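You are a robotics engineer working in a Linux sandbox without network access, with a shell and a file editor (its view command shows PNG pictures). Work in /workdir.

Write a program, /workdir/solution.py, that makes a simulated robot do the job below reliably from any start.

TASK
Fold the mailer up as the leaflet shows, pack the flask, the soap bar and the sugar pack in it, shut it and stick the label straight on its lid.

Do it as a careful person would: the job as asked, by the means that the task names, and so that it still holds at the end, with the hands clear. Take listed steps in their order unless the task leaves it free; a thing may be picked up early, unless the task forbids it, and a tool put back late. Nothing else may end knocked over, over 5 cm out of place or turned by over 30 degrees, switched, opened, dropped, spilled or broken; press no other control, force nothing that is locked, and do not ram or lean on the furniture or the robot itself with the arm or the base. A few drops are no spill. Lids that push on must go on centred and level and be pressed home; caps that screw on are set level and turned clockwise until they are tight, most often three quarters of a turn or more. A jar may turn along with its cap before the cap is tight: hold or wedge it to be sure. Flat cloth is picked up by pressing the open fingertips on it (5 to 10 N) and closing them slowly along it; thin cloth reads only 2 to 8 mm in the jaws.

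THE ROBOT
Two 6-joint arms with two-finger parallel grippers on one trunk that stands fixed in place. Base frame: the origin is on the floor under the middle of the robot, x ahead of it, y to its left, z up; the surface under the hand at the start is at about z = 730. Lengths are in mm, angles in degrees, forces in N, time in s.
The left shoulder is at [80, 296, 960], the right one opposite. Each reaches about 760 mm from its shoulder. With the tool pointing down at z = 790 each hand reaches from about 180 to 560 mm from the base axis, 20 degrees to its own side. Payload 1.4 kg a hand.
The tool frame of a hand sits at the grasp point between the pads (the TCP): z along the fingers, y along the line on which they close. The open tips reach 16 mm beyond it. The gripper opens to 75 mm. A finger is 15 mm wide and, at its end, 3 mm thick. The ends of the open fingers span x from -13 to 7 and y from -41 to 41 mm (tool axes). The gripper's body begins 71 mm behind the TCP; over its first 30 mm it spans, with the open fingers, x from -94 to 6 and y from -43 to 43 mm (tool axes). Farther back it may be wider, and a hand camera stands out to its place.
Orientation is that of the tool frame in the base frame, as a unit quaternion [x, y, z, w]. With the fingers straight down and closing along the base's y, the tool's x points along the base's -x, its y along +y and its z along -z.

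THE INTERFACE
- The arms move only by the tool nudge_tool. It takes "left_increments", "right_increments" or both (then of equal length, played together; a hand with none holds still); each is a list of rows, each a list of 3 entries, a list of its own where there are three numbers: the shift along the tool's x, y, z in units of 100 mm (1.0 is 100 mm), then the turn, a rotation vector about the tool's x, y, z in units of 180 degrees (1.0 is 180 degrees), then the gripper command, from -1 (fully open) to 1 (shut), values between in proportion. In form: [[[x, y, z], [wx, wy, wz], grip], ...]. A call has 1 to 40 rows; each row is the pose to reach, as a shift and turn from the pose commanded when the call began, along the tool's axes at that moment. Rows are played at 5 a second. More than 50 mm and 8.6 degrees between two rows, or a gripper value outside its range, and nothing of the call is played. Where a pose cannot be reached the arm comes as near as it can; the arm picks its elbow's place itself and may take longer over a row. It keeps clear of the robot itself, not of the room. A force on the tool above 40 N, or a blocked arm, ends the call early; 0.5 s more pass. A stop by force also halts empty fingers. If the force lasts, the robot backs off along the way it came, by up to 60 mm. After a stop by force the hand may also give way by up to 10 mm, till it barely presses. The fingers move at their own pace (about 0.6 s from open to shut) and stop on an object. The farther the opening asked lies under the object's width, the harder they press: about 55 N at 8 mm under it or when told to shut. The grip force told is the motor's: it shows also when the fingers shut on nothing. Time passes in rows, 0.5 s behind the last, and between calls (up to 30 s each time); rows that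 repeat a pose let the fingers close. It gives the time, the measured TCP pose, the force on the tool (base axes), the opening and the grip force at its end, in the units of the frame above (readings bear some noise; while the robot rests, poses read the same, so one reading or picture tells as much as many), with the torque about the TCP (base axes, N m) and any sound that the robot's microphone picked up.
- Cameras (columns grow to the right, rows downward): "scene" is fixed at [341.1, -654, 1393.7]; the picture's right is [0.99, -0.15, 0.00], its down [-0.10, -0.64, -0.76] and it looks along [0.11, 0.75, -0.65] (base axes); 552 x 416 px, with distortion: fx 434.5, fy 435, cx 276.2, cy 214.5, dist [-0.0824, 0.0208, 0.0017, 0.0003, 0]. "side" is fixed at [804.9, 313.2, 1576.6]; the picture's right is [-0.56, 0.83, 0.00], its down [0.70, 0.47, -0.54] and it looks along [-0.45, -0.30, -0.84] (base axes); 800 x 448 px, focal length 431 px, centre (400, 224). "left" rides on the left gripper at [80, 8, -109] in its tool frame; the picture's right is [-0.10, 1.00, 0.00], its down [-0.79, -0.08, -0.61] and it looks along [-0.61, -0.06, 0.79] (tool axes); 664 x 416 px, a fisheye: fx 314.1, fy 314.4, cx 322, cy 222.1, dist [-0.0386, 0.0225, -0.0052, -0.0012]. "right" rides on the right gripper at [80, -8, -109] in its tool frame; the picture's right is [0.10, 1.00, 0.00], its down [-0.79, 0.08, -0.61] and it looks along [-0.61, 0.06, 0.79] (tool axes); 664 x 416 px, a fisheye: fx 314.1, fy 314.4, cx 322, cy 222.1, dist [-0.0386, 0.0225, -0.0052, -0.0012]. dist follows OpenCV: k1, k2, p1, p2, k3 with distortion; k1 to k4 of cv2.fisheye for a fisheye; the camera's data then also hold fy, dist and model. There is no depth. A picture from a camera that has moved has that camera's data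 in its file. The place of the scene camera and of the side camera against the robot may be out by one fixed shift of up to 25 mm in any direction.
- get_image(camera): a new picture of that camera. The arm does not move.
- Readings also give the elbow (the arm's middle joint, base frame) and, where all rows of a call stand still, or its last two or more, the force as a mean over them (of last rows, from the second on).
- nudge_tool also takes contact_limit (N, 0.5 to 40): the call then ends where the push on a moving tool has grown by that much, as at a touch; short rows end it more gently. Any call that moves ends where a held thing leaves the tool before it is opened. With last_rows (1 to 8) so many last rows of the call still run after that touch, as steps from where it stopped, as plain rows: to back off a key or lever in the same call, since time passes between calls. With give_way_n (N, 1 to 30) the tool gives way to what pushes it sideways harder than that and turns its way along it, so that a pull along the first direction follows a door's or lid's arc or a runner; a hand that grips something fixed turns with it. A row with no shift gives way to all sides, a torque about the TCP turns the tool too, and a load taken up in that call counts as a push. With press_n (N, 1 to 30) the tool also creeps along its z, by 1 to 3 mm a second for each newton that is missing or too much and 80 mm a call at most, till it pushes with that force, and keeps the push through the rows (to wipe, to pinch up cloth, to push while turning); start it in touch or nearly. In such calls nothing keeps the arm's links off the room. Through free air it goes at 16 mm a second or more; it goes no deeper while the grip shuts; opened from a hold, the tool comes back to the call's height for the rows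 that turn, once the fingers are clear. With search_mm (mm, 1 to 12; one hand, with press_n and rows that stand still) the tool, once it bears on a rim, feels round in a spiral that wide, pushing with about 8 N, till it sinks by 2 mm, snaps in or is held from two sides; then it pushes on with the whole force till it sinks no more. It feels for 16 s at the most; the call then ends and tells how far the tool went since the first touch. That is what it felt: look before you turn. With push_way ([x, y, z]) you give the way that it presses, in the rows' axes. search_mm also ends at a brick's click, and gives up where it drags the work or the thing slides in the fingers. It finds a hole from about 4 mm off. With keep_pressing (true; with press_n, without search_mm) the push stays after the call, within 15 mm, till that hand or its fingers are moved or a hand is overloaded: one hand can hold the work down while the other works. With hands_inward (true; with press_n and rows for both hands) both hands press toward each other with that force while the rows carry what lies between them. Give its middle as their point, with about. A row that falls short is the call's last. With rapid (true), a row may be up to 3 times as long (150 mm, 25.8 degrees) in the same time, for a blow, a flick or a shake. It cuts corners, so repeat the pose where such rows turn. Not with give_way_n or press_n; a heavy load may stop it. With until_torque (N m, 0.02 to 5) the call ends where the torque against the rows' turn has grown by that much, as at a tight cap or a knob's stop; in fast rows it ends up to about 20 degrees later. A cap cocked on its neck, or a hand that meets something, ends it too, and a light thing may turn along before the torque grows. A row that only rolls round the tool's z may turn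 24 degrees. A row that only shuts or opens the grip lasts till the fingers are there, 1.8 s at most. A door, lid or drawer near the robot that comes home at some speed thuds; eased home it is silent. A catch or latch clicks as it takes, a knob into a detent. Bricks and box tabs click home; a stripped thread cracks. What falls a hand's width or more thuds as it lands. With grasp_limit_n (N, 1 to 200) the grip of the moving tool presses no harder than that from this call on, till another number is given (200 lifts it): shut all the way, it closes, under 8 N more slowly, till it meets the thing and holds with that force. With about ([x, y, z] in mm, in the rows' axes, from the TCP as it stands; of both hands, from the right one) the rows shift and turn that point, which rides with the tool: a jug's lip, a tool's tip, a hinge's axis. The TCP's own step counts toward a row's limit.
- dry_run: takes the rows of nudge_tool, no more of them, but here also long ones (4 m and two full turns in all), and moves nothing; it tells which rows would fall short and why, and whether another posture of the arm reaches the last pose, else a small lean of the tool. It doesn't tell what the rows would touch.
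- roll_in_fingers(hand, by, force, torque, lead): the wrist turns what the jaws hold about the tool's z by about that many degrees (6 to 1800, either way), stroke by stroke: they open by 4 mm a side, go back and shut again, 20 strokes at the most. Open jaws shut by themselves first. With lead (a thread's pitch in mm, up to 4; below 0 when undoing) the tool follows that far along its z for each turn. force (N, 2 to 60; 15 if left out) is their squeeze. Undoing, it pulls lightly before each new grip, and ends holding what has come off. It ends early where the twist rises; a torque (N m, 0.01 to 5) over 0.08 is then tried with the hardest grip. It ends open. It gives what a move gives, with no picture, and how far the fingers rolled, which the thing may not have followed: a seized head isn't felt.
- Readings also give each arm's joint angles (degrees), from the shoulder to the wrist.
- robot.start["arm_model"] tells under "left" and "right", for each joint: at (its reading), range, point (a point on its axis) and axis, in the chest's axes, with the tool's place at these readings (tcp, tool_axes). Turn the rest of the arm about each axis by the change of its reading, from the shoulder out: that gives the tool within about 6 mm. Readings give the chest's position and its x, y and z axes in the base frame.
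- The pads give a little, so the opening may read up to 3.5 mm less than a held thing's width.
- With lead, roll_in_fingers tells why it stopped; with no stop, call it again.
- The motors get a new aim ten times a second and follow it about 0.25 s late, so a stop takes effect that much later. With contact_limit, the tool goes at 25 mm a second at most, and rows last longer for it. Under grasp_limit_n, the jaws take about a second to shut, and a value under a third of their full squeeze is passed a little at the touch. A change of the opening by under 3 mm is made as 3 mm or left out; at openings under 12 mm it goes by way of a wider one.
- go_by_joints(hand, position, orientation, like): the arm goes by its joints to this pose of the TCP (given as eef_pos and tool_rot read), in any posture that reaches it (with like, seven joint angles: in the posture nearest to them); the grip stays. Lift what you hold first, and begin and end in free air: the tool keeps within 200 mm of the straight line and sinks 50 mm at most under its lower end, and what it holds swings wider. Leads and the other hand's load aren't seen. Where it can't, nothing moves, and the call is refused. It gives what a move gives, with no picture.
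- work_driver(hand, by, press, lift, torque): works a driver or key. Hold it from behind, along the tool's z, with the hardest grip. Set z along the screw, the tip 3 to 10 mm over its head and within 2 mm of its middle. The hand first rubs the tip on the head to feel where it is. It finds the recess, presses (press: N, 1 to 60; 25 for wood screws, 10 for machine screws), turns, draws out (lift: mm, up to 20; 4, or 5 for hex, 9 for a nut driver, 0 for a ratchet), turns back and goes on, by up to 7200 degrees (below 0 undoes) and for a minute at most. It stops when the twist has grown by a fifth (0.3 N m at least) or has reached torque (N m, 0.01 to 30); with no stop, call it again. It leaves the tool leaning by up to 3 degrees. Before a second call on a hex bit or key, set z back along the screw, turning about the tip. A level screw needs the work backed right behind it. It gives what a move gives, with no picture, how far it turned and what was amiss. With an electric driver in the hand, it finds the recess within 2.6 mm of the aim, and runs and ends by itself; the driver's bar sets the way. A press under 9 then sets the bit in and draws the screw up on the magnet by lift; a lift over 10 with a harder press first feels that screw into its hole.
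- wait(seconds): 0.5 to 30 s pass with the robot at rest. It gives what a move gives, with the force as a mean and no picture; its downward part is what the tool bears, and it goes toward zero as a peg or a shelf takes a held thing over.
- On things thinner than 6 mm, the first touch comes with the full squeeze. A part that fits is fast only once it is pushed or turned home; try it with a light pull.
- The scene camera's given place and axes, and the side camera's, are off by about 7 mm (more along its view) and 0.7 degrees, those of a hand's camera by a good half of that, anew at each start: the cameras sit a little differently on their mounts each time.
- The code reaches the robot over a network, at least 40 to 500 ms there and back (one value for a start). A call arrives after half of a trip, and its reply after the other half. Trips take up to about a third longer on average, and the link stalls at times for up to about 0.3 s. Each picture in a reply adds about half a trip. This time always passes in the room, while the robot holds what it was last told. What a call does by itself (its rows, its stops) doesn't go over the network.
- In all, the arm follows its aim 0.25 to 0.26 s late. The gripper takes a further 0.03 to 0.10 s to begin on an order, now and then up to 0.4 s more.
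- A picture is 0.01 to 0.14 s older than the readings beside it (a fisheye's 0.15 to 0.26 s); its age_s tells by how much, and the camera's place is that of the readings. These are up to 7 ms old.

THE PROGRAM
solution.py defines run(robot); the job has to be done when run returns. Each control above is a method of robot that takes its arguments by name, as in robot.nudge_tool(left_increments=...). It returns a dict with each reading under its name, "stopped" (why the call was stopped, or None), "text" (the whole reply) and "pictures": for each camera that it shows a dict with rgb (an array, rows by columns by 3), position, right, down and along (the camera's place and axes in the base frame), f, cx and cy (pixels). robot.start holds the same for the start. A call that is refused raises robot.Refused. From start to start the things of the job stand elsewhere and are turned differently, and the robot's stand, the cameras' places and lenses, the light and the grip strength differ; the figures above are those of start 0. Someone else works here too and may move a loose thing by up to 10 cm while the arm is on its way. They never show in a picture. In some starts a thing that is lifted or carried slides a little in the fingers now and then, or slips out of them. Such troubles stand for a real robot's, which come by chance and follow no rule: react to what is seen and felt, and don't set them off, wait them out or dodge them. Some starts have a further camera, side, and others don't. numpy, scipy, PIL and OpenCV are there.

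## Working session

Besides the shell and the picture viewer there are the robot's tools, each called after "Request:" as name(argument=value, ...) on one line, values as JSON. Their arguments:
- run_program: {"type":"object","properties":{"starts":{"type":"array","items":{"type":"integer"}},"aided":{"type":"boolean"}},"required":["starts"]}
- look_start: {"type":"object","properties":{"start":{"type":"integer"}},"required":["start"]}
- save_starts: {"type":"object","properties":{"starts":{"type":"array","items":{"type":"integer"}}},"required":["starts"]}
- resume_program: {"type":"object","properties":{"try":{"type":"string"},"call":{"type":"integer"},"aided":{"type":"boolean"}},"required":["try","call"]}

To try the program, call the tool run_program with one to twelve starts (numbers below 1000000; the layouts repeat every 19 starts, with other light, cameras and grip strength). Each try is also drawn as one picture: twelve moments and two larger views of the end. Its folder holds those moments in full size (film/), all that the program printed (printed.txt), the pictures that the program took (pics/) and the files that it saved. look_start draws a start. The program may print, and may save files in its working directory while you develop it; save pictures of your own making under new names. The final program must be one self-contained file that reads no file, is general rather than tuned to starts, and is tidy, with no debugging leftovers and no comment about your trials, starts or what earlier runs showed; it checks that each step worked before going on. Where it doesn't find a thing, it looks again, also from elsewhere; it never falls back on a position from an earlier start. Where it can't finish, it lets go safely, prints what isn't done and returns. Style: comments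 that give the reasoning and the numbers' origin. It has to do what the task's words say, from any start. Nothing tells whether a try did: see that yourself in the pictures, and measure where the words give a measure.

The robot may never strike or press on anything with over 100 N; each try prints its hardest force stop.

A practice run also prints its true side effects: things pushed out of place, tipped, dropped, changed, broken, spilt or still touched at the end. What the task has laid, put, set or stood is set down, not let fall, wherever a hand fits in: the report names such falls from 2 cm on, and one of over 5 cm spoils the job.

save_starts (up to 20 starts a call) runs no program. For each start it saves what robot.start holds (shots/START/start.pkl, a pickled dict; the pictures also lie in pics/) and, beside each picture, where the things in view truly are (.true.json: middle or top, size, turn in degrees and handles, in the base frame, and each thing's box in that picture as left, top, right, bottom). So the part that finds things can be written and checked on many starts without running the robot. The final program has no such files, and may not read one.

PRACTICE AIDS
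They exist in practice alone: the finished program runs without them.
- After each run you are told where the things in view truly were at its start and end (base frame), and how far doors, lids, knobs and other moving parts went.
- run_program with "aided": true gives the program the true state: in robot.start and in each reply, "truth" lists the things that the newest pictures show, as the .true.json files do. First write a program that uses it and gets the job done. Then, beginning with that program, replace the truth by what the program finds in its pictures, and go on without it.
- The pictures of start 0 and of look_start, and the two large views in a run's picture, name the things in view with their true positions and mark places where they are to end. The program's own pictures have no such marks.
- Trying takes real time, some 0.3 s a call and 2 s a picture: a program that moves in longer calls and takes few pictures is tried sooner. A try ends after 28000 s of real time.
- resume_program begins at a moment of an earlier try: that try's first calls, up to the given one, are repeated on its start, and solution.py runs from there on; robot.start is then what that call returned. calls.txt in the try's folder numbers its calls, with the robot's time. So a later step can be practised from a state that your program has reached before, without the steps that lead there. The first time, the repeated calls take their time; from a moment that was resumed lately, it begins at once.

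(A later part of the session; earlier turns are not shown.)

```bash
cd /workdir && cp solution.py old/final_109.py && export OMP_NUM_THREADS=1 && python3 /tmp/ends.py 109 -1 && cp v/a.png v/ends109.png && python3 /tmp/inbox.py 109 && cp v/a.png v/inbox109.png; grep -n "label" solution.py | head -80; wc -l runs/109_start353/calls.txt
```

```text
1:"""Folds a card mailer, packs three items into it, shuts it and sticks a label on its lid.
845:    'label': (((-60, 60, 2, 118), (62, 64, 72), 75), ((-42.5, 42.5, -23, 23), PAPER, 0), ((11, 36, -15, 3), (140, 140, 137), 0)),
847:# The room that they take, from the middle of their tops; the label's takes in its feeder.
849:          'sugar pack': ((-35, -24, -20), (35, 24, 0)), 'label': ((-60, -23, -75), (60, 118, 0))}
907:    """Refine the label's pose by its four edges: there the blue falls off, whatever it lies on."""
1950:# ---------------------------------------------------------------- goods and label
2025:                moved, thing.T = gap(thing.T, T)[0], square_up(picture, T) if name == 'label' else T
2285:    # ------------------------------------------------------------ the label
2288:    # The camera's side, and the hand's lean to the front and pitch. The more it leans, the less the label is bent.
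2297:        """The hand's poses and openings. The lower fingertip gets under the half of the label that stands out from the feeder, and
2300:        L, R, wide = self.things['label'].T, rot('x', lean) @ upright(bearing, pitch), min(31 / sin(lean), 75)
2305:        """The lower fingertip this far from where it holds the laid label."""
2311:        """The hand leaning back a little, so that the upper fingertip stands on the laid label."""
2314:    def choose_label_grip(self):
2315:        """A sticky label cannot be taken anew, so one grip has to suit both the feeder and the lid."""
2321:            return self.rate(nearer(self.things['label'].T), keys, cards=[card] * len(keys), but=['label'])
2324:        return self.choose(self.LABEL_GRIPS, rating, 'the label')
2326:    def take_label(self):
2327:        """Pinch the label's free edge and peel it off the feeder."""
2328:        self.locate('label')
2329:        L, grip = self.things['label'].T, self.choose_label_grip()
2332:        self.verify(hand, 'label')
2336:        self.held = 'label', hand, grip
2339:    def lay_label(self, hand, grip):
2340:        """Let the far edge touch first and lower the label on to the lid. It sticks to the lower finger and
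2353:    def find_label(self, hand):
2354:        """The label's pose on the lid."""
2358:            score, T = find(picture, LOOKS['label'][1:], self.tracker.M @ pose(self.LABEL_SPOT), 60, CARD_COLOUR)
2361:        raise Failure('the label is not to be seen on the lid')
2363:    def press_label(self, L):
2364:        """Press the label down all over, a fingertip's width at a time. Rubbing would drag the box along."""
2375:                                    for bearing in (-90, 0, 180, 90)], rating, 'the laid label')
2426:        self.locate('label')
2539:        self.choose_label_grip()        # the shut box cannot be shifted, so its site has to suit the label too
2541:    def put_label_on(self):
2543:            self.take_label()
2545:        self.lay_label(hand, grip)
2546:        self.find_label(hand)
2548:    def stick_label(self):
2549:        """Press the laid label down, and see that it lies square to the lid."""
2551:        self.press_label(self.find_label(hand))
2552:        askew = wrap(2 * yaw(inv(self.find_label(hand)) @ self.tracker.M)) / 2      # its two ends look much alike
2553:        self.check(abs(askew) < 10, f'the label lies {askew:.0f} degrees askew')
2712:          ('finding the goods and the label', 'find_things'),
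2726:          ('laying the label on the lid', 'put_label_on'),
2727:          ('pressing the label down', 'stick_label'))
1108 runs/109_start353/calls.txt
```

View /workdir/runs/109_start353/film.png

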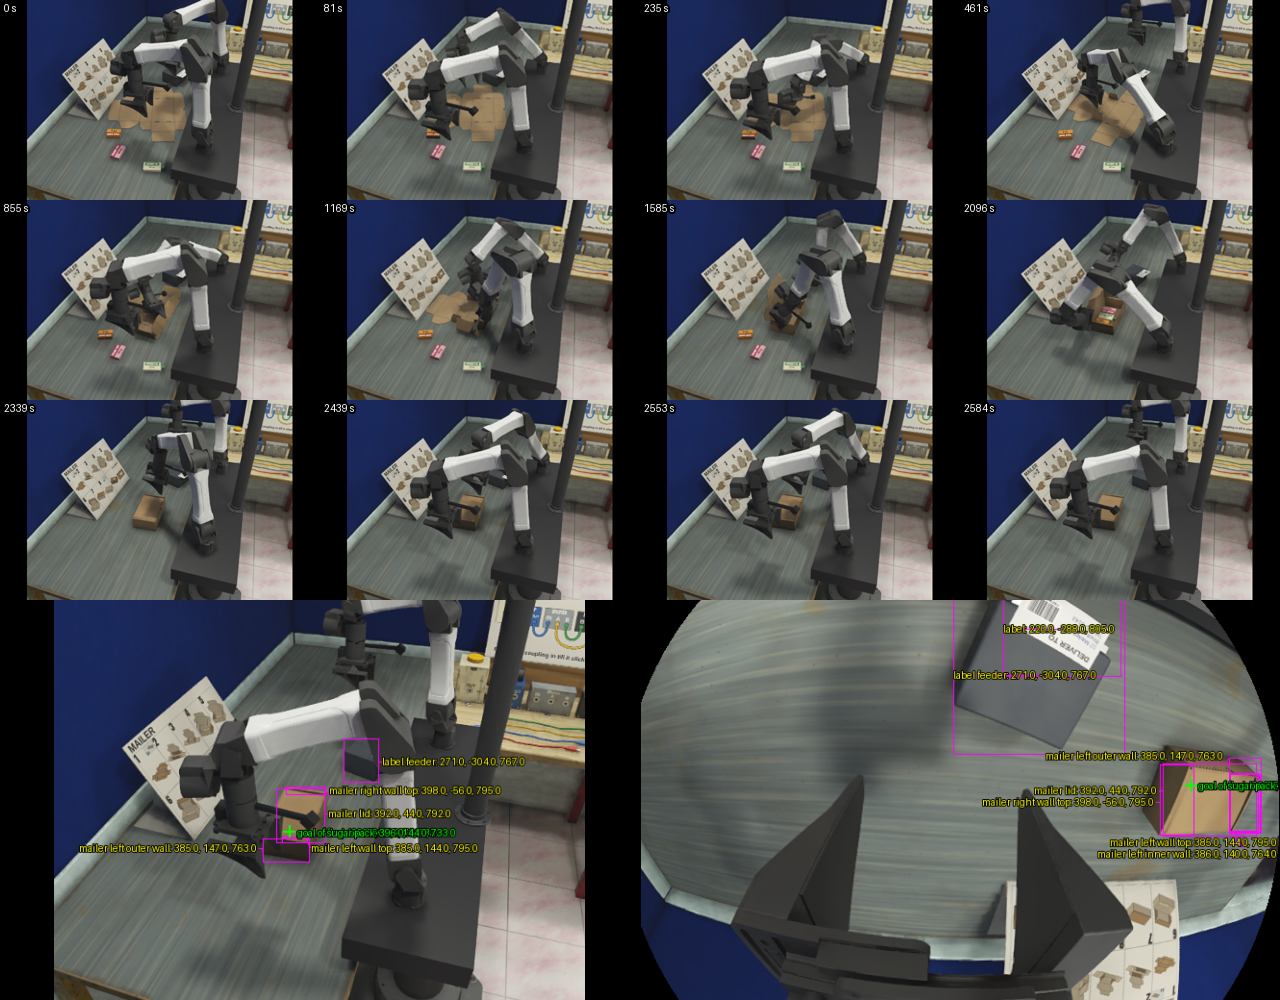

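```bash
cd /workdir && sed -n 2283,2392p solution.py; sed -n 2536,2556p solution.py; tail -125 runs/109_start353/calls.txt | cut -c1-220; ls runs/109_start353/pics | grep png | tail -60 | tr '\n' ' '; cat /tmp/pc.py
```

```text
            self.look(hand, moved=4)

    # ------------------------------------------------------------ the label

    LABEL_SPOT = np.array([12, 3, 64.0])        # the leaflet has it a little right of the lid's middle
    # The camera's side, and the hand's lean to the front and pitch. The more it leans, the less the label is bent.
    LABEL_GRIPS = [(bearing, lean, pitch) for lean in (50, 42, 35, 28, 23) for bearing, pitch in ((0, 0), (180, 0), (180, -30), (180, -44))]

    @staticmethod
    def lower_tip(grip, opening):
        bearing, _, pitch = grip
        return np.array([5 * np.sign(pitch), cos(bearing) * opening / 2, 16])

    def peeling_path(self, grip):
        """The hand's poses and openings. The lower fingertip gets under the half of the label that stands out from the feeder, and
        lifts it about the peel bar (at Y = -2) into the pads' plane. Jaws that closed on it as it lies would wring it off the bar."""
        bearing, lean, pitch = grip
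        L, R, wide = self.things['label'].T, rot('x', lean) @ upright(bearing, pitch), min(31 / sin(lean), 75)
        steps = (-35, -18, wide), (-16, -18, wide), (-15, -2, 20), (-8, 5.5, 0)
        return [(L @ pose([0, Y, Z], R) @ pose(-self.lower_tip(grip, opening)), opening) for Y, Z, opening in steps]

    def laying_pose(self, grip, Y, Z, opening=0, lean=45):
        """The lower fingertip this far from where it holds the laid label."""
        bearing, _, pitch = grip
        R = rot('x', min(lean, 45 - abs(pitch) / 4)) @ upright(bearing, pitch)
        return self.at(self.LABEL_SPOT + [0, Y - 12, Z], R, self.lower_tip(grip, opening))

    def pinning_pose(self, grip, opening):
        """The hand leaning back a little, so that the upper fingertip stands on the laid label."""
        return self.laying_pose(grip, -opening * cos(8), opening * sin(8), opening, -8)

    def choose_label_grip(self):
        """A sticky label cannot be taken anew, so one grip has to suit both the feeder and the lid."""
        def rating(*grip):
            keys = self.peeling_path(grip)
            keys += [(pose(60 * UP) @ T, opening) for T, opening in keys[::3]]
            keys += [(self.laying_pose(grip, 7, 70), 0), (self.laying_pose(grip, 0, 3), 0),
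                     (self.pinning_pose(grip, 0), 0), (self.pinning_pose(grip, 45), 45)]
            return self.rate(nearer(self.things['label'].T), keys, cards=[card] * len(keys), but=['label'])

        card = self.card()
        return self.choose(self.LABEL_GRIPS, rating, 'the label')

    def take_label(self):
        """Pinch the label's free edge and peel it off the feeder."""
        self.locate('label')
        L, grip = self.things['label'].T, self.choose_label_grip()
        hand, (path, openings) = nearer(L), zip(*self.peeling_path(grip))
        self.travel(hand, pose(60 * UP) @ path[0], openings[0])
        self.verify(hand, 'label')
        self.creep(hand, path[0], 30 * UP)
        self.go(hand, *path, opening=openings, speed=3, grasp_limit_n=200, hold=4)
        self.go(hand, pose(28 * UP - 18 * L[:3, 1]) @ path[-1], speed=4)
        self.held = 'label', hand, grip
        self.go(hand, pose(60 * UP) @ path[-1])

    def lay_label(self, hand, grip):
        """Let the far edge touch first and lower the label on to the lid. It sticks to the lower finger and
        would swing about on it, so the upper one pins it down before the jaws open."""
        self.approach(hand, lambda: self.laying_pose(grip, 7, 70))
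        self.creep(hand, self.laying_pose(grip, 7, 25), 30 * UP)
        self.go(hand, self.laying_pose(grip, 2, 12), self.laying_pose(grip, 0, 4), speed=4)
        self.unload()
        self.go(hand, self.laying_pose(grip, 0, 3), push=-2.5 * UP)
        self.go(hand, self.laying_pose(grip, 0, 2, 0, 20), self.pinning_pose(grip, 0), push=-4 * UP, speed=6)
        for opening in (0, 45):
            self.go(hand, self.pinning_pose(grip, opening), opening=[opening], push=-7 * UP, speed=4, hold=4)
        self.go(hand, self.here(hand))
        self.go(hand, self.laying_pose(grip, -45, 30, 45, 15), speed=8)

    def find_label(self, hand):
        """The label's pose on the lid."""
        for slants in ((10, 30, 45), (35, 45)):
            picture = self.peer(hand, apply(self.tracker.M, self.LABEL_SPOT), 190, slants)
            self.look(hand)
            score, T = find(picture, LOOKS['label'][1:], self.tracker.M @ pose(self.LABEL_SPOT), 60, CARD_COLOUR)
            if score > 0.7:
                return square_up(picture, T)
        raise Failure('the label is not to be seen on the lid')

    def press_label(self, L):
        """Press the label down all over, a fingertip's width at a time. Rubbing would drag the box along."""
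        spots = [(X * way, Y) for Y, way in ((0, 1), (-16, -1), (16, 1)) for X in (0, 17, 34, -17, -34)]

        def place(bearing, pitch, spot):
            return L @ pose([*spot, 0], upright(bearing, pitch)) @ pose([-5 * np.sign(pitch), 0, -16])

        def rating(hand, *touch):
            corners = [place(*touch, (X, Y)) for X in (-34, 34) for Y in (-16, 16)]
            return self.rate(hand, [(T, 0, TIP) for T in corners] + [(pose(30 * UP) @ T, 0) for T in corners])

        hand, *touch = self.choose([(hand, bearing, pitch) for pitch in (0, 20, 40) for hand in (nearer(L), other(nearer(L)))
                                    for bearing in (-90, 0, 180, 90)], rating, 'the laid label')
        self.park(other(hand))
        self.travel(hand, pose(30 * UP) @ place(*touch, spots[0]), 0)
        for spot in spots:
            T = place(*touch, spot)
            self.go(hand, pose(15 * UP) @ T, T, speed=8)
            self.go(hand, T, push=-7 * UP)
            self.go(hand, T, pose(15 * UP) @ T, speed=5)


# ---------------------------------------------------------------- the job

def descend(cost, starts):
    """Go downhill on a grid from the best of the starts; returns the cost and the point that is reached.
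    cost(point, limit) need not count beyond the limit."""
    best, least, tried = None, np.inf, set()

    def improves(point):
            self.shut('left', ())
        self.require('lid', 85)
        self.tracker.fix(self.tracker.loose)
        self.choose_label_grip()        # the shut box cannot be shifted, so its site has to suit the label too

    def put_label_on(self):
        if not self.held:
            self.take_label()
        _, hand, grip = self.held
        self.lay_label(hand, grip)
        self.find_label(hand)

    def stick_label(self):
        """Press the laid label down, and see that it lies square to the lid."""
        hand = nearer(self.tracker.M)
        self.press_label(self.find_label(hand))
        askew = wrap(2 * yaw(inv(self.find_label(hand)) @ self.tracker.M)) / 2      # its two ends look much alike
        self.check(abs(askew) < 10, f'the label lies {askew:.0f} degrees askew')

    # ------------------------------------------------------------ choosing the site

984 2338.7 s get_image
985 2338.9 s get_image
986 2339.1 s get_image
987 2343.9 s nudge_tool
988 2348.8 s nudge_tool
989 2348.9 s get_image
990 2349.2 s get_image
991 2349.4 s get_image
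992 2354.4 s nudge_tool
993 2354.6 s get_image
994 2358.9 s nudge_tool
995 2359.0 s get_image
996 2360.3 s nudge_tool
997 2361.9 s nudge_tool
998 2363.6 s nudge_tool
999 2371.3 s nudge_tool
1000 2374.5 s nudge_tool
1001 2375.4 s nudge_tool
1002 2376.8 s nudge_tool
1003 2377.7 s go_by_joints
1004 2378.8 s wait
1005 2383.2 s nudge_tool
1006 2383.3 s get_image
1007 2384.4 s nudge_tool
1008 2386.1 s nudge_tool
1009 2387.8 s nudge_tool
1010 2390.2 s nudge_tool
1011 2392.1 s nudge_tool
1012 2397.0 s nudge_tool
1013 2399.3 s nudge_tool
1014 2403.1 s nudge_tool
1015 2405.0 s nudge_tool
1016 2407.3 s nudge_tool
1017 2412.6 s nudge_tool
1018 2412.7 s get_image
1019 2412.9 s get_image
1020 2416.6 s nudge_tool
1021 2416.8 s get_image
1022 2417.0 s get_image
1023 2418.3 s go_by_joints
1024 2419.4 s wait
1025 2424.0 s nudge_tool
1026 2428.3 s nudge_tool
1027 2428.4 s get_image
1028 2428.7 s get_image
1029 2428.9 s get_image
1030 2433.9 s nudge_tool
1031 2438.8 s nudge_tool
1032 2438.9 s get_image
1033 2439.2 s get_image
1034 2439.4 s get_image
1035 2443.7 s nudge_tool
1036 2443.9 s get_image
1037 2448.4 s nudge_tool
1038 2448.5 s get_image
1039 2449.7 s nudge_tool
1040 2450.8 s nudge_tool
1041 2451.6 s nudge_tool
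1042 2452.5 s nudge_tool
1043 2453.3 s nudge_tool
1044 2454.2 s nudge_tool
1045 2455.1 s nudge_tool
1046 2463.2 s nudge_tool
1047 2466.0 s nudge_tool
1048 2467.0 s nudge_tool
1049 2468.4 s nudge_tool
1050 2469.3 s go_by_joints
1051 2470.4 s wait
1052 2475.0 s nudge_tool
1053 2475.1 s get_image
1054 2476.3 s nudge_tool
1055 2478.0 s nudge_tool
1056 2479.7 s nudge_tool
1057 2482.1 s nudge_tool
1058 2484.0 s nudge_tool
1059 2488.8 s nudge_tool
1060 2491.1 s nudge_tool
1061 2495.0 s nudge_tool
1062 2496.8 s nudge_tool
1063 2499.1 s nudge_tool
1064 2504.2 s nudge_tool
1065 2504.3 s get_image
1066 2504.6 s get_image
1067 2508.3 s nudge_tool
1068 2508.4 s get_image
1069 2508.7 s get_image
1070 2510.0 s go_by_joints
1071 2511.1 s wait
1072 2515.7 s nudge_tool
1073 2520.0 s nudge_tool
1074 2520.1 s get_image
1075 2520.3 s get_image
1076 2520.6 s get_image
1077 2525.3 s nudge_tool
1078 2530.1 s nudge_tool
1079 2530.2 s get_image
1080 2530.4 s get_image
1081 2530.7 s get_image
1082 2535.0 s nudge_tool
1083 2535.2 s get_image
1084 2538.1 s nudge_tool
1085 2542.4 s nudge_tool
1086 2542.6 s get_image
1087 2542.8 s get_image
1088 2543.0 s get_image
1089 2547.8 s nudge_tool
1090 2552.5 s nudge_tool
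1091 2552.7 s get_image
1092 2552.9 s get_image
1093 2553.1 s get_image
1094 2557.5 s nudge_tool
1095 2557.6 s get_image
1096 2560.7 s nudge_tool
1097 2565.0 s nudge_tool
1098 2565.2 s get_image
1099 2565.4 s get_image
1100 2565.7 s get_image
1101 2570.4 s nudge_tool
1102 2575.3 s nudge_tool
1103 2575.4 s get_image
1104 2575.7 s get_image
1105 2575.9 s get_image
1106 2580.5 s nudge_tool
1107 2580.7 s get_image
1108 2583.8 s nudge_tool
626_right.png 627_right.png 630_right.png 658_right.png 659_right.png 660_right.png 663_right.png 690_right.png 691_right.png 692_right.png 695_right.png 723_right.png 724_right.png 725_right.png 728_right.png 754_scene.png 756_left.png 758_left.png 765_left.png 773_left.png 775_left.png 777_left.png 779_left.png 788_left.png 790_left.png 798_left.png 806_left.png 808_left.png 810_left.png 817_left.png 819_left.png 828_left.png 830_left.png 839_left.png 842_left.png 849_left.png 857_left.png 859_left.png 861_left.png 863_left.png 871_left.png 873_left.png 875_left.png 884_left.png 886_left.png 888_left.png 890_left.png 896_right.png 907_right.png 909_right.png 917_right.png 919_right.png 931_right.png 937_right.png 945_right.png 946_scene.png 948_right.png 955_left.png 969_left.png 979_left.png """pc.py out w run_start:call ... : the picture taken at or after each call"""
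import sys,glob,cv2,numpy as np
def pics(d):
    ps=sorted([p for p in glob.glob(f'/workdir/runs/{d}/pics/*.png') if not p.split('/')[-1].startswith('000')],key=lambda p:int(p.split('/')[-1].split('_')[0]))
    cs=[int(l.split()[0]) for l in open(f'/workdir/runs/{d}/calls.txt') if 'get_image' in l]
    assert len(ps)==len(cs),(len(ps),len(cs))
    return dict(zip(cs,ps))
def sheet(items,out,w,cols=3):
    tiles=[]
    for t,p in items:
        im=cv2.resize(cv2.imread(p),(w,w*5//8),interpolation=cv2.INTER_AREA); cv2.putText(im,t+' '+p.split('_')[-1][0],(5,20),0,0.6,(0,255,255),2); tiles.append(im)
    while len(tiles)%cols: tiles.append(0*tiles[0])
    cv2.imwrite(f'/workdir/v/{out}.png',np.vstack([np.hstack(tiles[i:i+cols]) for i in range(0,len(tiles),cols)]))
if __name__=='__main__':
    P=pics(sys.argv[3]); items=[]
    for c in sys.argv[4:]:
        k=min(k for k in P if k>=int(c)); items.append((str(k),P[k]))
    sheet(items,sys.argv[1],int(sys.argv[2]),1400//int(sys.argv[2]))
```

View /workdir/v/ends109.png

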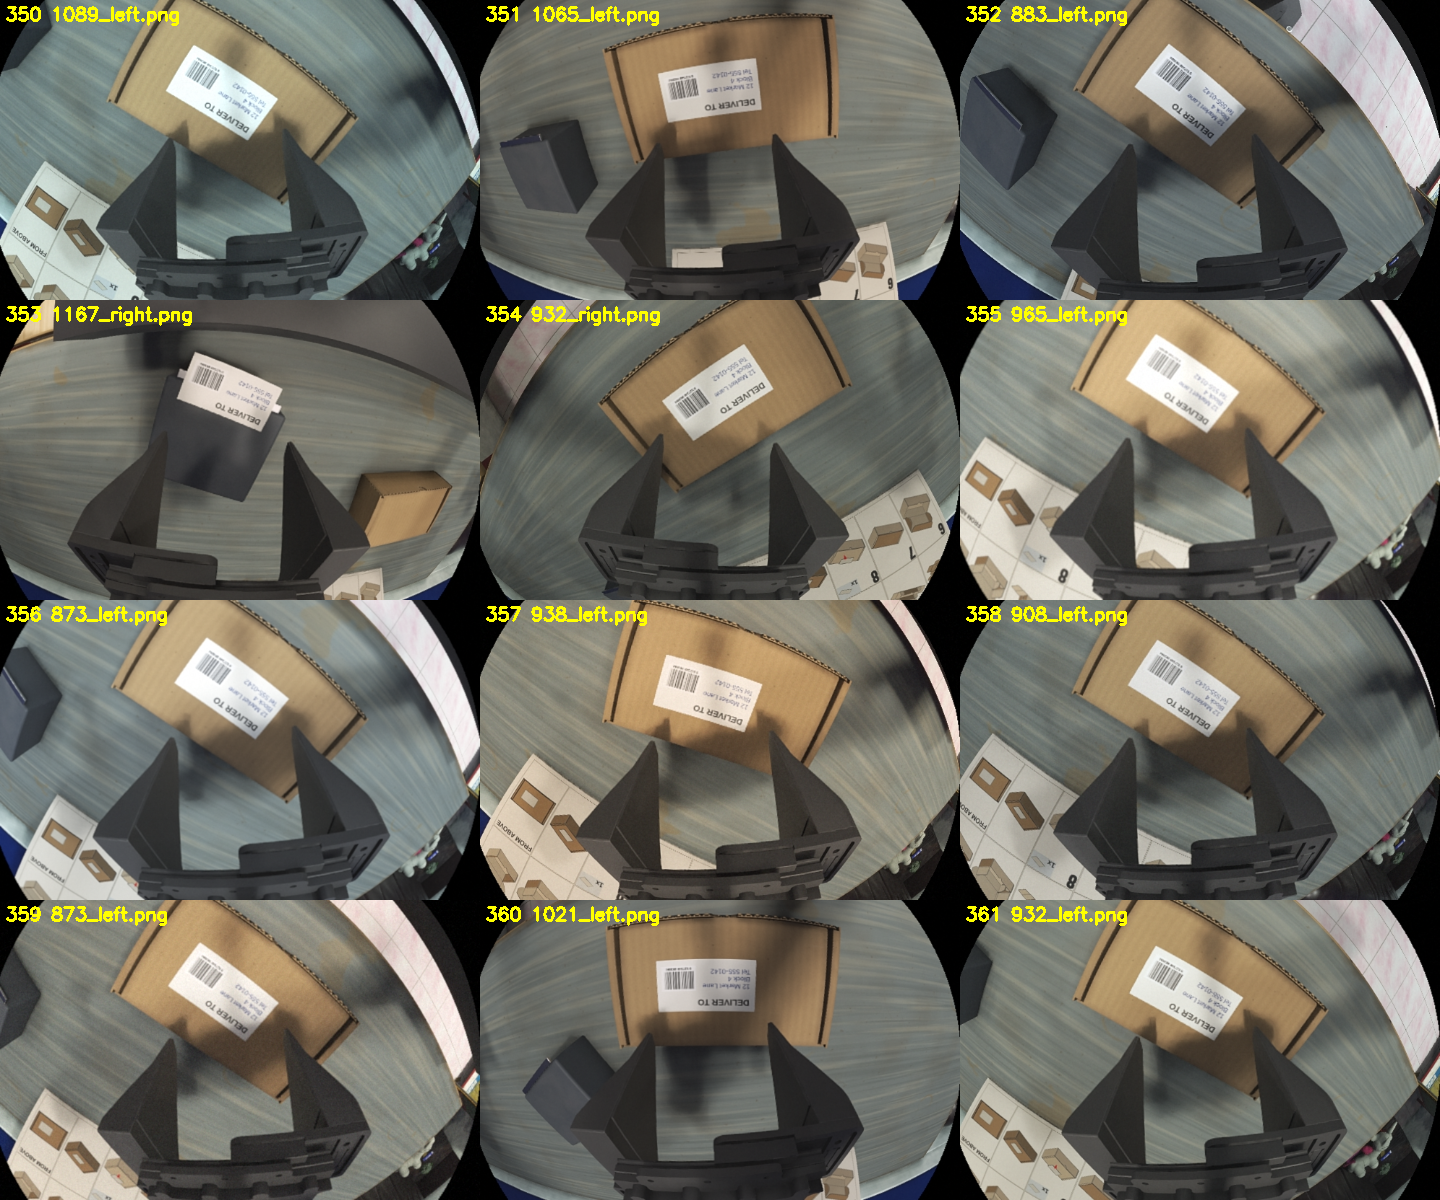

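View /workdir/v/inbox109.png

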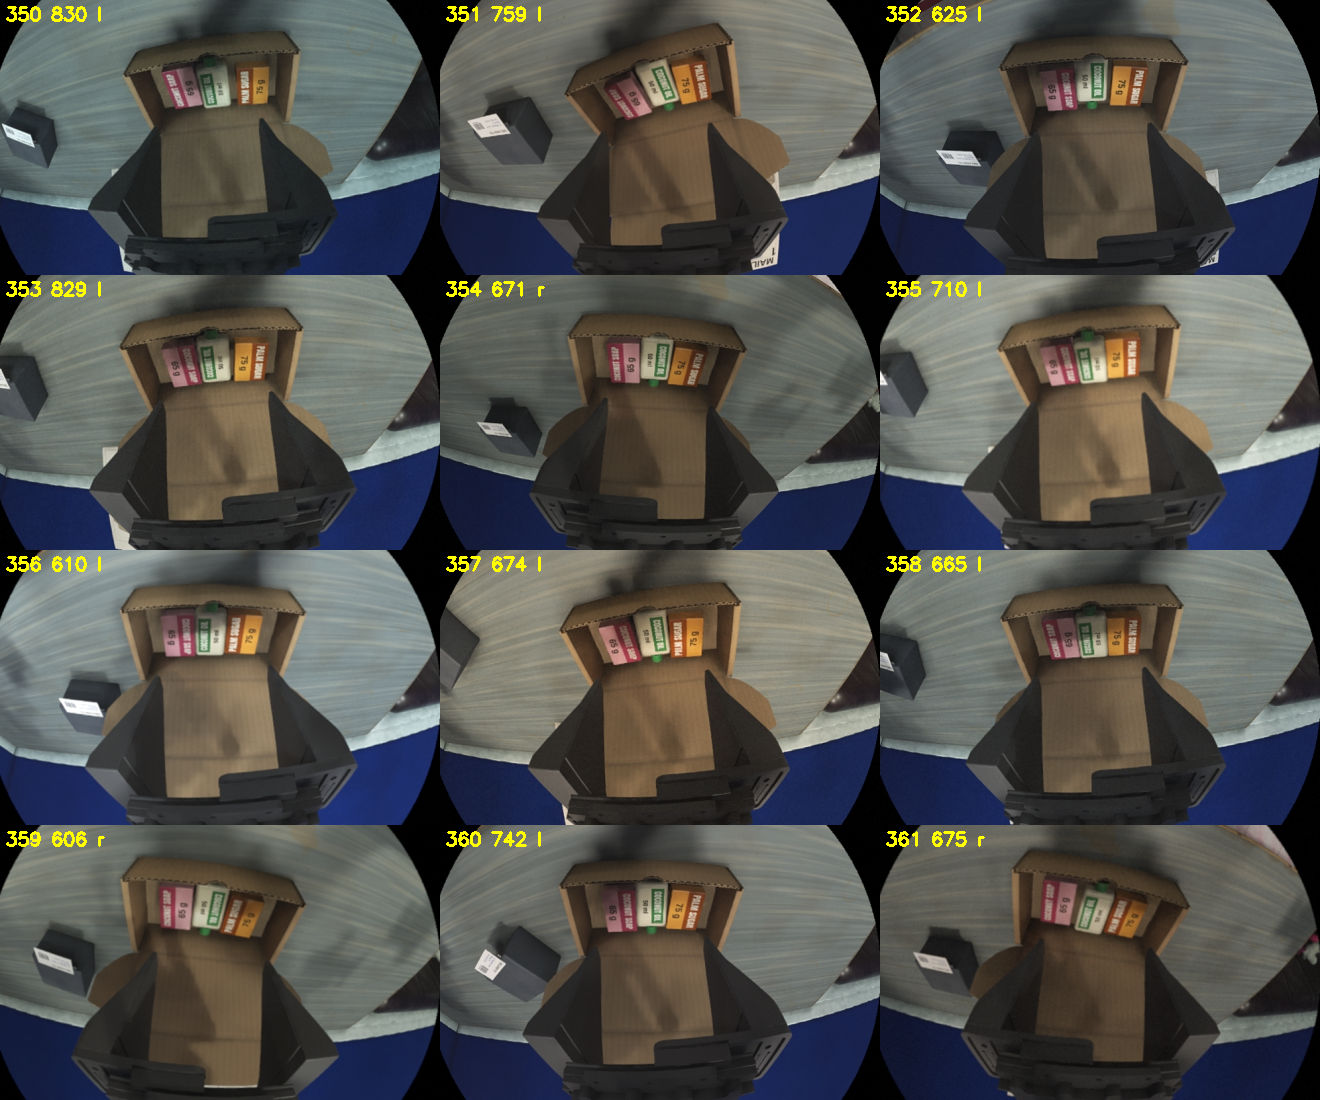

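```bash
cd /workdir && export OMP_NUM_THREADS=1 && sed -n 925,985p runs/109_start353/calls.txt | tr '\n' ';'; echo; ls runs/109_start353; python3 /tmp/pc.py a 466 109_start353 $(grep get_image runs/109_start353/calls.txt | awk '$1>=940 && $1<=975{print $1}' | head -6) 993 995 1006 1036 1038 1053; grep -n "def verify" -A28 solution.py; grep -n "def locate" -A32 solution.py;  grep -n "def creep" -A25 solution.py
```

```text
925 2208.2 s nudge_tool;926 2210.0 s nudge_tool;927 2211.9 s nudge_tool;928 2214.1 s nudge_tool;929 2214.9 s nudge_tool;930 2216.8 s nudge_tool;931 2218.8 s nudge_tool;932 2220.9 s nudge_tool;933 2223.2 s nudge_tool;934 2225.0 s nudge_tool;935 2226.9 s nudge_tool;936 2230.7 s nudge_tool;937 2232.8 s nudge_tool;938 2234.7 s nudge_tool;939 2247.3 s wait;940 2249.2 s nudge_tool;941 2252.8 s nudge_tool;942 2253.0 s get_image;943 2253.2 s get_image;944 2254.8 s go_by_joints;945 2255.9 s wait;946 2260.2 s nudge_tool;947 2261.1 s go_by_joints;948 2262.2 s wait;949 2264.1 s nudge_tool;950 2264.2 s get_image;951 2268.6 s nudge_tool;952 2268.8 s get_image;953 2270.0 s nudge_tool;954 2271.7 s nudge_tool;955 2273.3 s nudge_tool;956 2281.0 s nudge_tool;957 2284.1 s nudge_tool;958 2285.4 s nudge_tool;959 2286.8 s nudge_tool;960 2287.7 s go_by_joints;961 2288.8 s wait;962 2293.0 s nudge_tool;963 2293.1 s get_image;964 2294.2 s nudge_tool;965 2295.9 s nudge_tool;966 2297.6 s nudge_tool;967 2300.2 s nudge_tool;968 2302.1 s nudge_tool;969 2307.0 s nudge_tool;970 2309.2 s nudge_tool;971 2313.1 s nudge_tool;972 2315.2 s nudge_tool;973 2317.4 s nudge_tool;974 2322.8 s nudge_tool;975 2322.9 s get_image;976 2323.1 s get_image;977 2326.8 s nudge_tool;978 2326.9 s get_image;979 2327.2 s get_image;980 2328.5 s go_by_joints;981 2329.7 s wait;982 2334.2 s nudge_tool;983 2338.5 s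 nudge_tool;984 2338.7 s get_image;985 2338.9 s get_image;
calls.txt
film
film.png
pics
printed.txt
solution.py
2032:    def verify(self, hand, name):
2033-        """Make sure that a thing is still there, now that the hand has come to it. If it was missed
2034-        at this very place before and has been found there again, it is the hand's shadow that hides it."""
2035-        thing, missed = self.things[name], self.missed
2036-        score, T = match(self.picture(hand), LOOKS[name], thing.T, 30, 2, np.arange(-16, 16.1, 4))
2037-        if score < 0.2 or not near(T, thing.T, 14, 10):
2038-            self.missed = thing.T
2039-            self.check(near(missed, thing.T, 8, 6), f'the {name} is no longer where it was')
2040-
2041-    # ------------------------------------------------------------ sliding
2042-
2043-    def drag(self, hand, place, force=6):
2044-        """Press two fingertips on an item at place(0) and draw it to place(1).
2045-        They hold twice as well as table or card (friction 0.7 against 0.35)."""
2046-        way = unit(place(1)[:3, 3] - place(0)[:3, 3])
2047-        self.creep(hand, place(0), 36 * UP)
2048-        self.go(hand, place(0), push=-force * UP)
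2049-        self.go(hand, *map(place, (0.25, 0.5, 0.75, 1)), speed=8, push=force * (0.3 * way - UP))
2050-        for _ in range(2):      # the joints' friction may hold the hand back by 10 mm
2051-            lack = (place(1) - self.arms[hand].true_pose())[:3, 3] @ way
2052-            if lack > 4:
2053-                self.go(hand, pose(min(lack, 10) * way) @ self.here(hand), speed=8, push=force * (0.3 * way - UP))
2054-        self.go(hand, place(1))
2055-
2056-    def slide(self, name, goal):
2057-        """Move an item over the table."""
2058-        def place(bearing, pitch, t):
2059-            return between(T, goal, t) @ pose([-3, 0, 0], upright(bearing, pitch)) @ pose([-5 * np.sign(pitch), 0, -16])
2060-
2017:    def locate(self, name):
2018-        """Have a close look at a thing, which may have been moved by 100 mm. Glare can hide it from one view,
2019-        so each look is from elsewhere; after two in vain the whole table is searched."""
2020-        for k, slants in enumerate(((10, 30, 45), (35, 45), (20, 30, 45), (45, 35), (0, 20, 40))):
2021-            thing = self.things[name]
2022-            picture = self.peer(nearer(thing.T), thing.T[:3, 3], slants=slants)
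2023-            score, T = find(picture, LOOKS[name], thing.T, 130)
2024-            if score > (0.35 if near(T, thing.T, 12, 8) else 0.55):
2025-                moved, thing.T = gap(thing.T, T)[0], square_up(picture, T) if name == 'label' else T
2026-                if moved < 30:
2027-                    return
2028-            elif k % 2:
2029-                self.survey([name])
2030-        raise Failure(f'the {name} cannot be made out')
2031-
2032-    def verify(self, hand, name):
2033-        """Make sure that a thing is still there, now that the hand has come to it. If it was missed
2034-        at this very place before and has been found there again, it is the hand's shadow that hides it."""
2035-        thing, missed = self.things[name], self.missed
2036-        score, T = match(self.picture(hand), LOOKS[name], thing.T, 30, 2, np.arange(-16, 16.1, 4))
2037-        if score < 0.2 or not near(T, thing.T, 14, 10):
2038-            self.missed = thing.T
2039-            self.check(near(missed, thing.T, 8, 6), f'the {name} is no longer where it was')
2040-
2041-    # ------------------------------------------------------------ sliding
2042-
2043-    def drag(self, hand, place, force=6):
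2044-        """Press two fingertips on an item at place(0) and draw it to place(1).
2045-        They hold twice as well as table or card (friction 0.7 against 0.35)."""
2046-        way = unit(place(1)[:3, 3] - place(0)[:3, 3])
2047-        self.creep(hand, place(0), 36 * UP)
2048-        self.go(hand, place(0), push=-force * UP)
2049-        self.go(hand, *map(place, (0.25, 0.5, 0.75, 1)), speed=8, push=force * (0.3 * way - UP))
1135:    def creep(self, hand, T, back):
1136-        """Come to a pose in two equal legs from `back` away; the first shows how far each joint trails here."""
1137-        arm = self.arms[hand]
1138-        self.go(hand, pose(back) @ T, hold=0)
1139-        before = arm.goal
1140-        self.go(hand, pose(np.divide(back, 2)) @ T, speed=6)
1141-        for j in np.flatnonzero(np.abs(arm.goal - before) > 0.4):
1142-            forward = arm.goal[j] > before[j]
1143-            arm.lag[int(forward), j] = np.clip((arm.told[j] - arm.q[j]) * (1 if forward else -1), 0.2, 2)
1144-        self.go(hand, T, speed=6)
1145-
1146-    # ------------------------------------------------------------ keeping clear
1147-
1148-    def posture(self, hand, T=None, opening=None, tip=None):
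1149-        """An arm's balls, as commanded and as they truly are: now, or with its hand at T and, if a tip
1150-        is given, pressing down with it."""
1151-        arm = self.arms[hand]
1152-        if T is None:
1153-            return balls(arm, arm.told, arm.opening), placed(arm, arm.goal, arm.opening)[1]
1154-        q = arm.solve(T, 1)
1155-        read, true = placed(arm, q, opening, T)
1156-        return read if tip is None else balls(arm, q + arm.give(q, PRESS, tip), opening), true
1157-
1158-    def spare(self, body, beside=None, card=None, touching=False, but=()):
1159-        """The room (mm) that an arm has beyond what it needs: from the robot itself, the table, the things
1160-        on it, the other arm (beside) and the card (a k-d tree). Touching lets the fingers off the last and the table."""
--
2662:    def creep(self, hand, T, back):
2663-        self.go(hand, T)
2664-
2665-    def look(self, *names, changed=None, **_):
2666-        self.tracker.loosen(0, changed or {})
2667-
2668-    def check(self, condition, trouble):
2669-        pass
2670-
2671-    def dwell(self):
2672-        pass
2673-
2674-    def clear_way(self, sites):
2675-        pass
2676-
2677-    def sweep(self, site):
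2678-        return [site]
2679-
2680-    def shift(self, site):
2681-        self.note(self.clearance(site) / 6 - 0.8)
2682-        super().shift(site)
2683-        self.tracker.put(site)
2684-
2685-    def press_tabs(self, side, forces, clicks):
2686-        self.go(side, self.here(side), push=-0.85 * max(forces) * UP)
2687-
```

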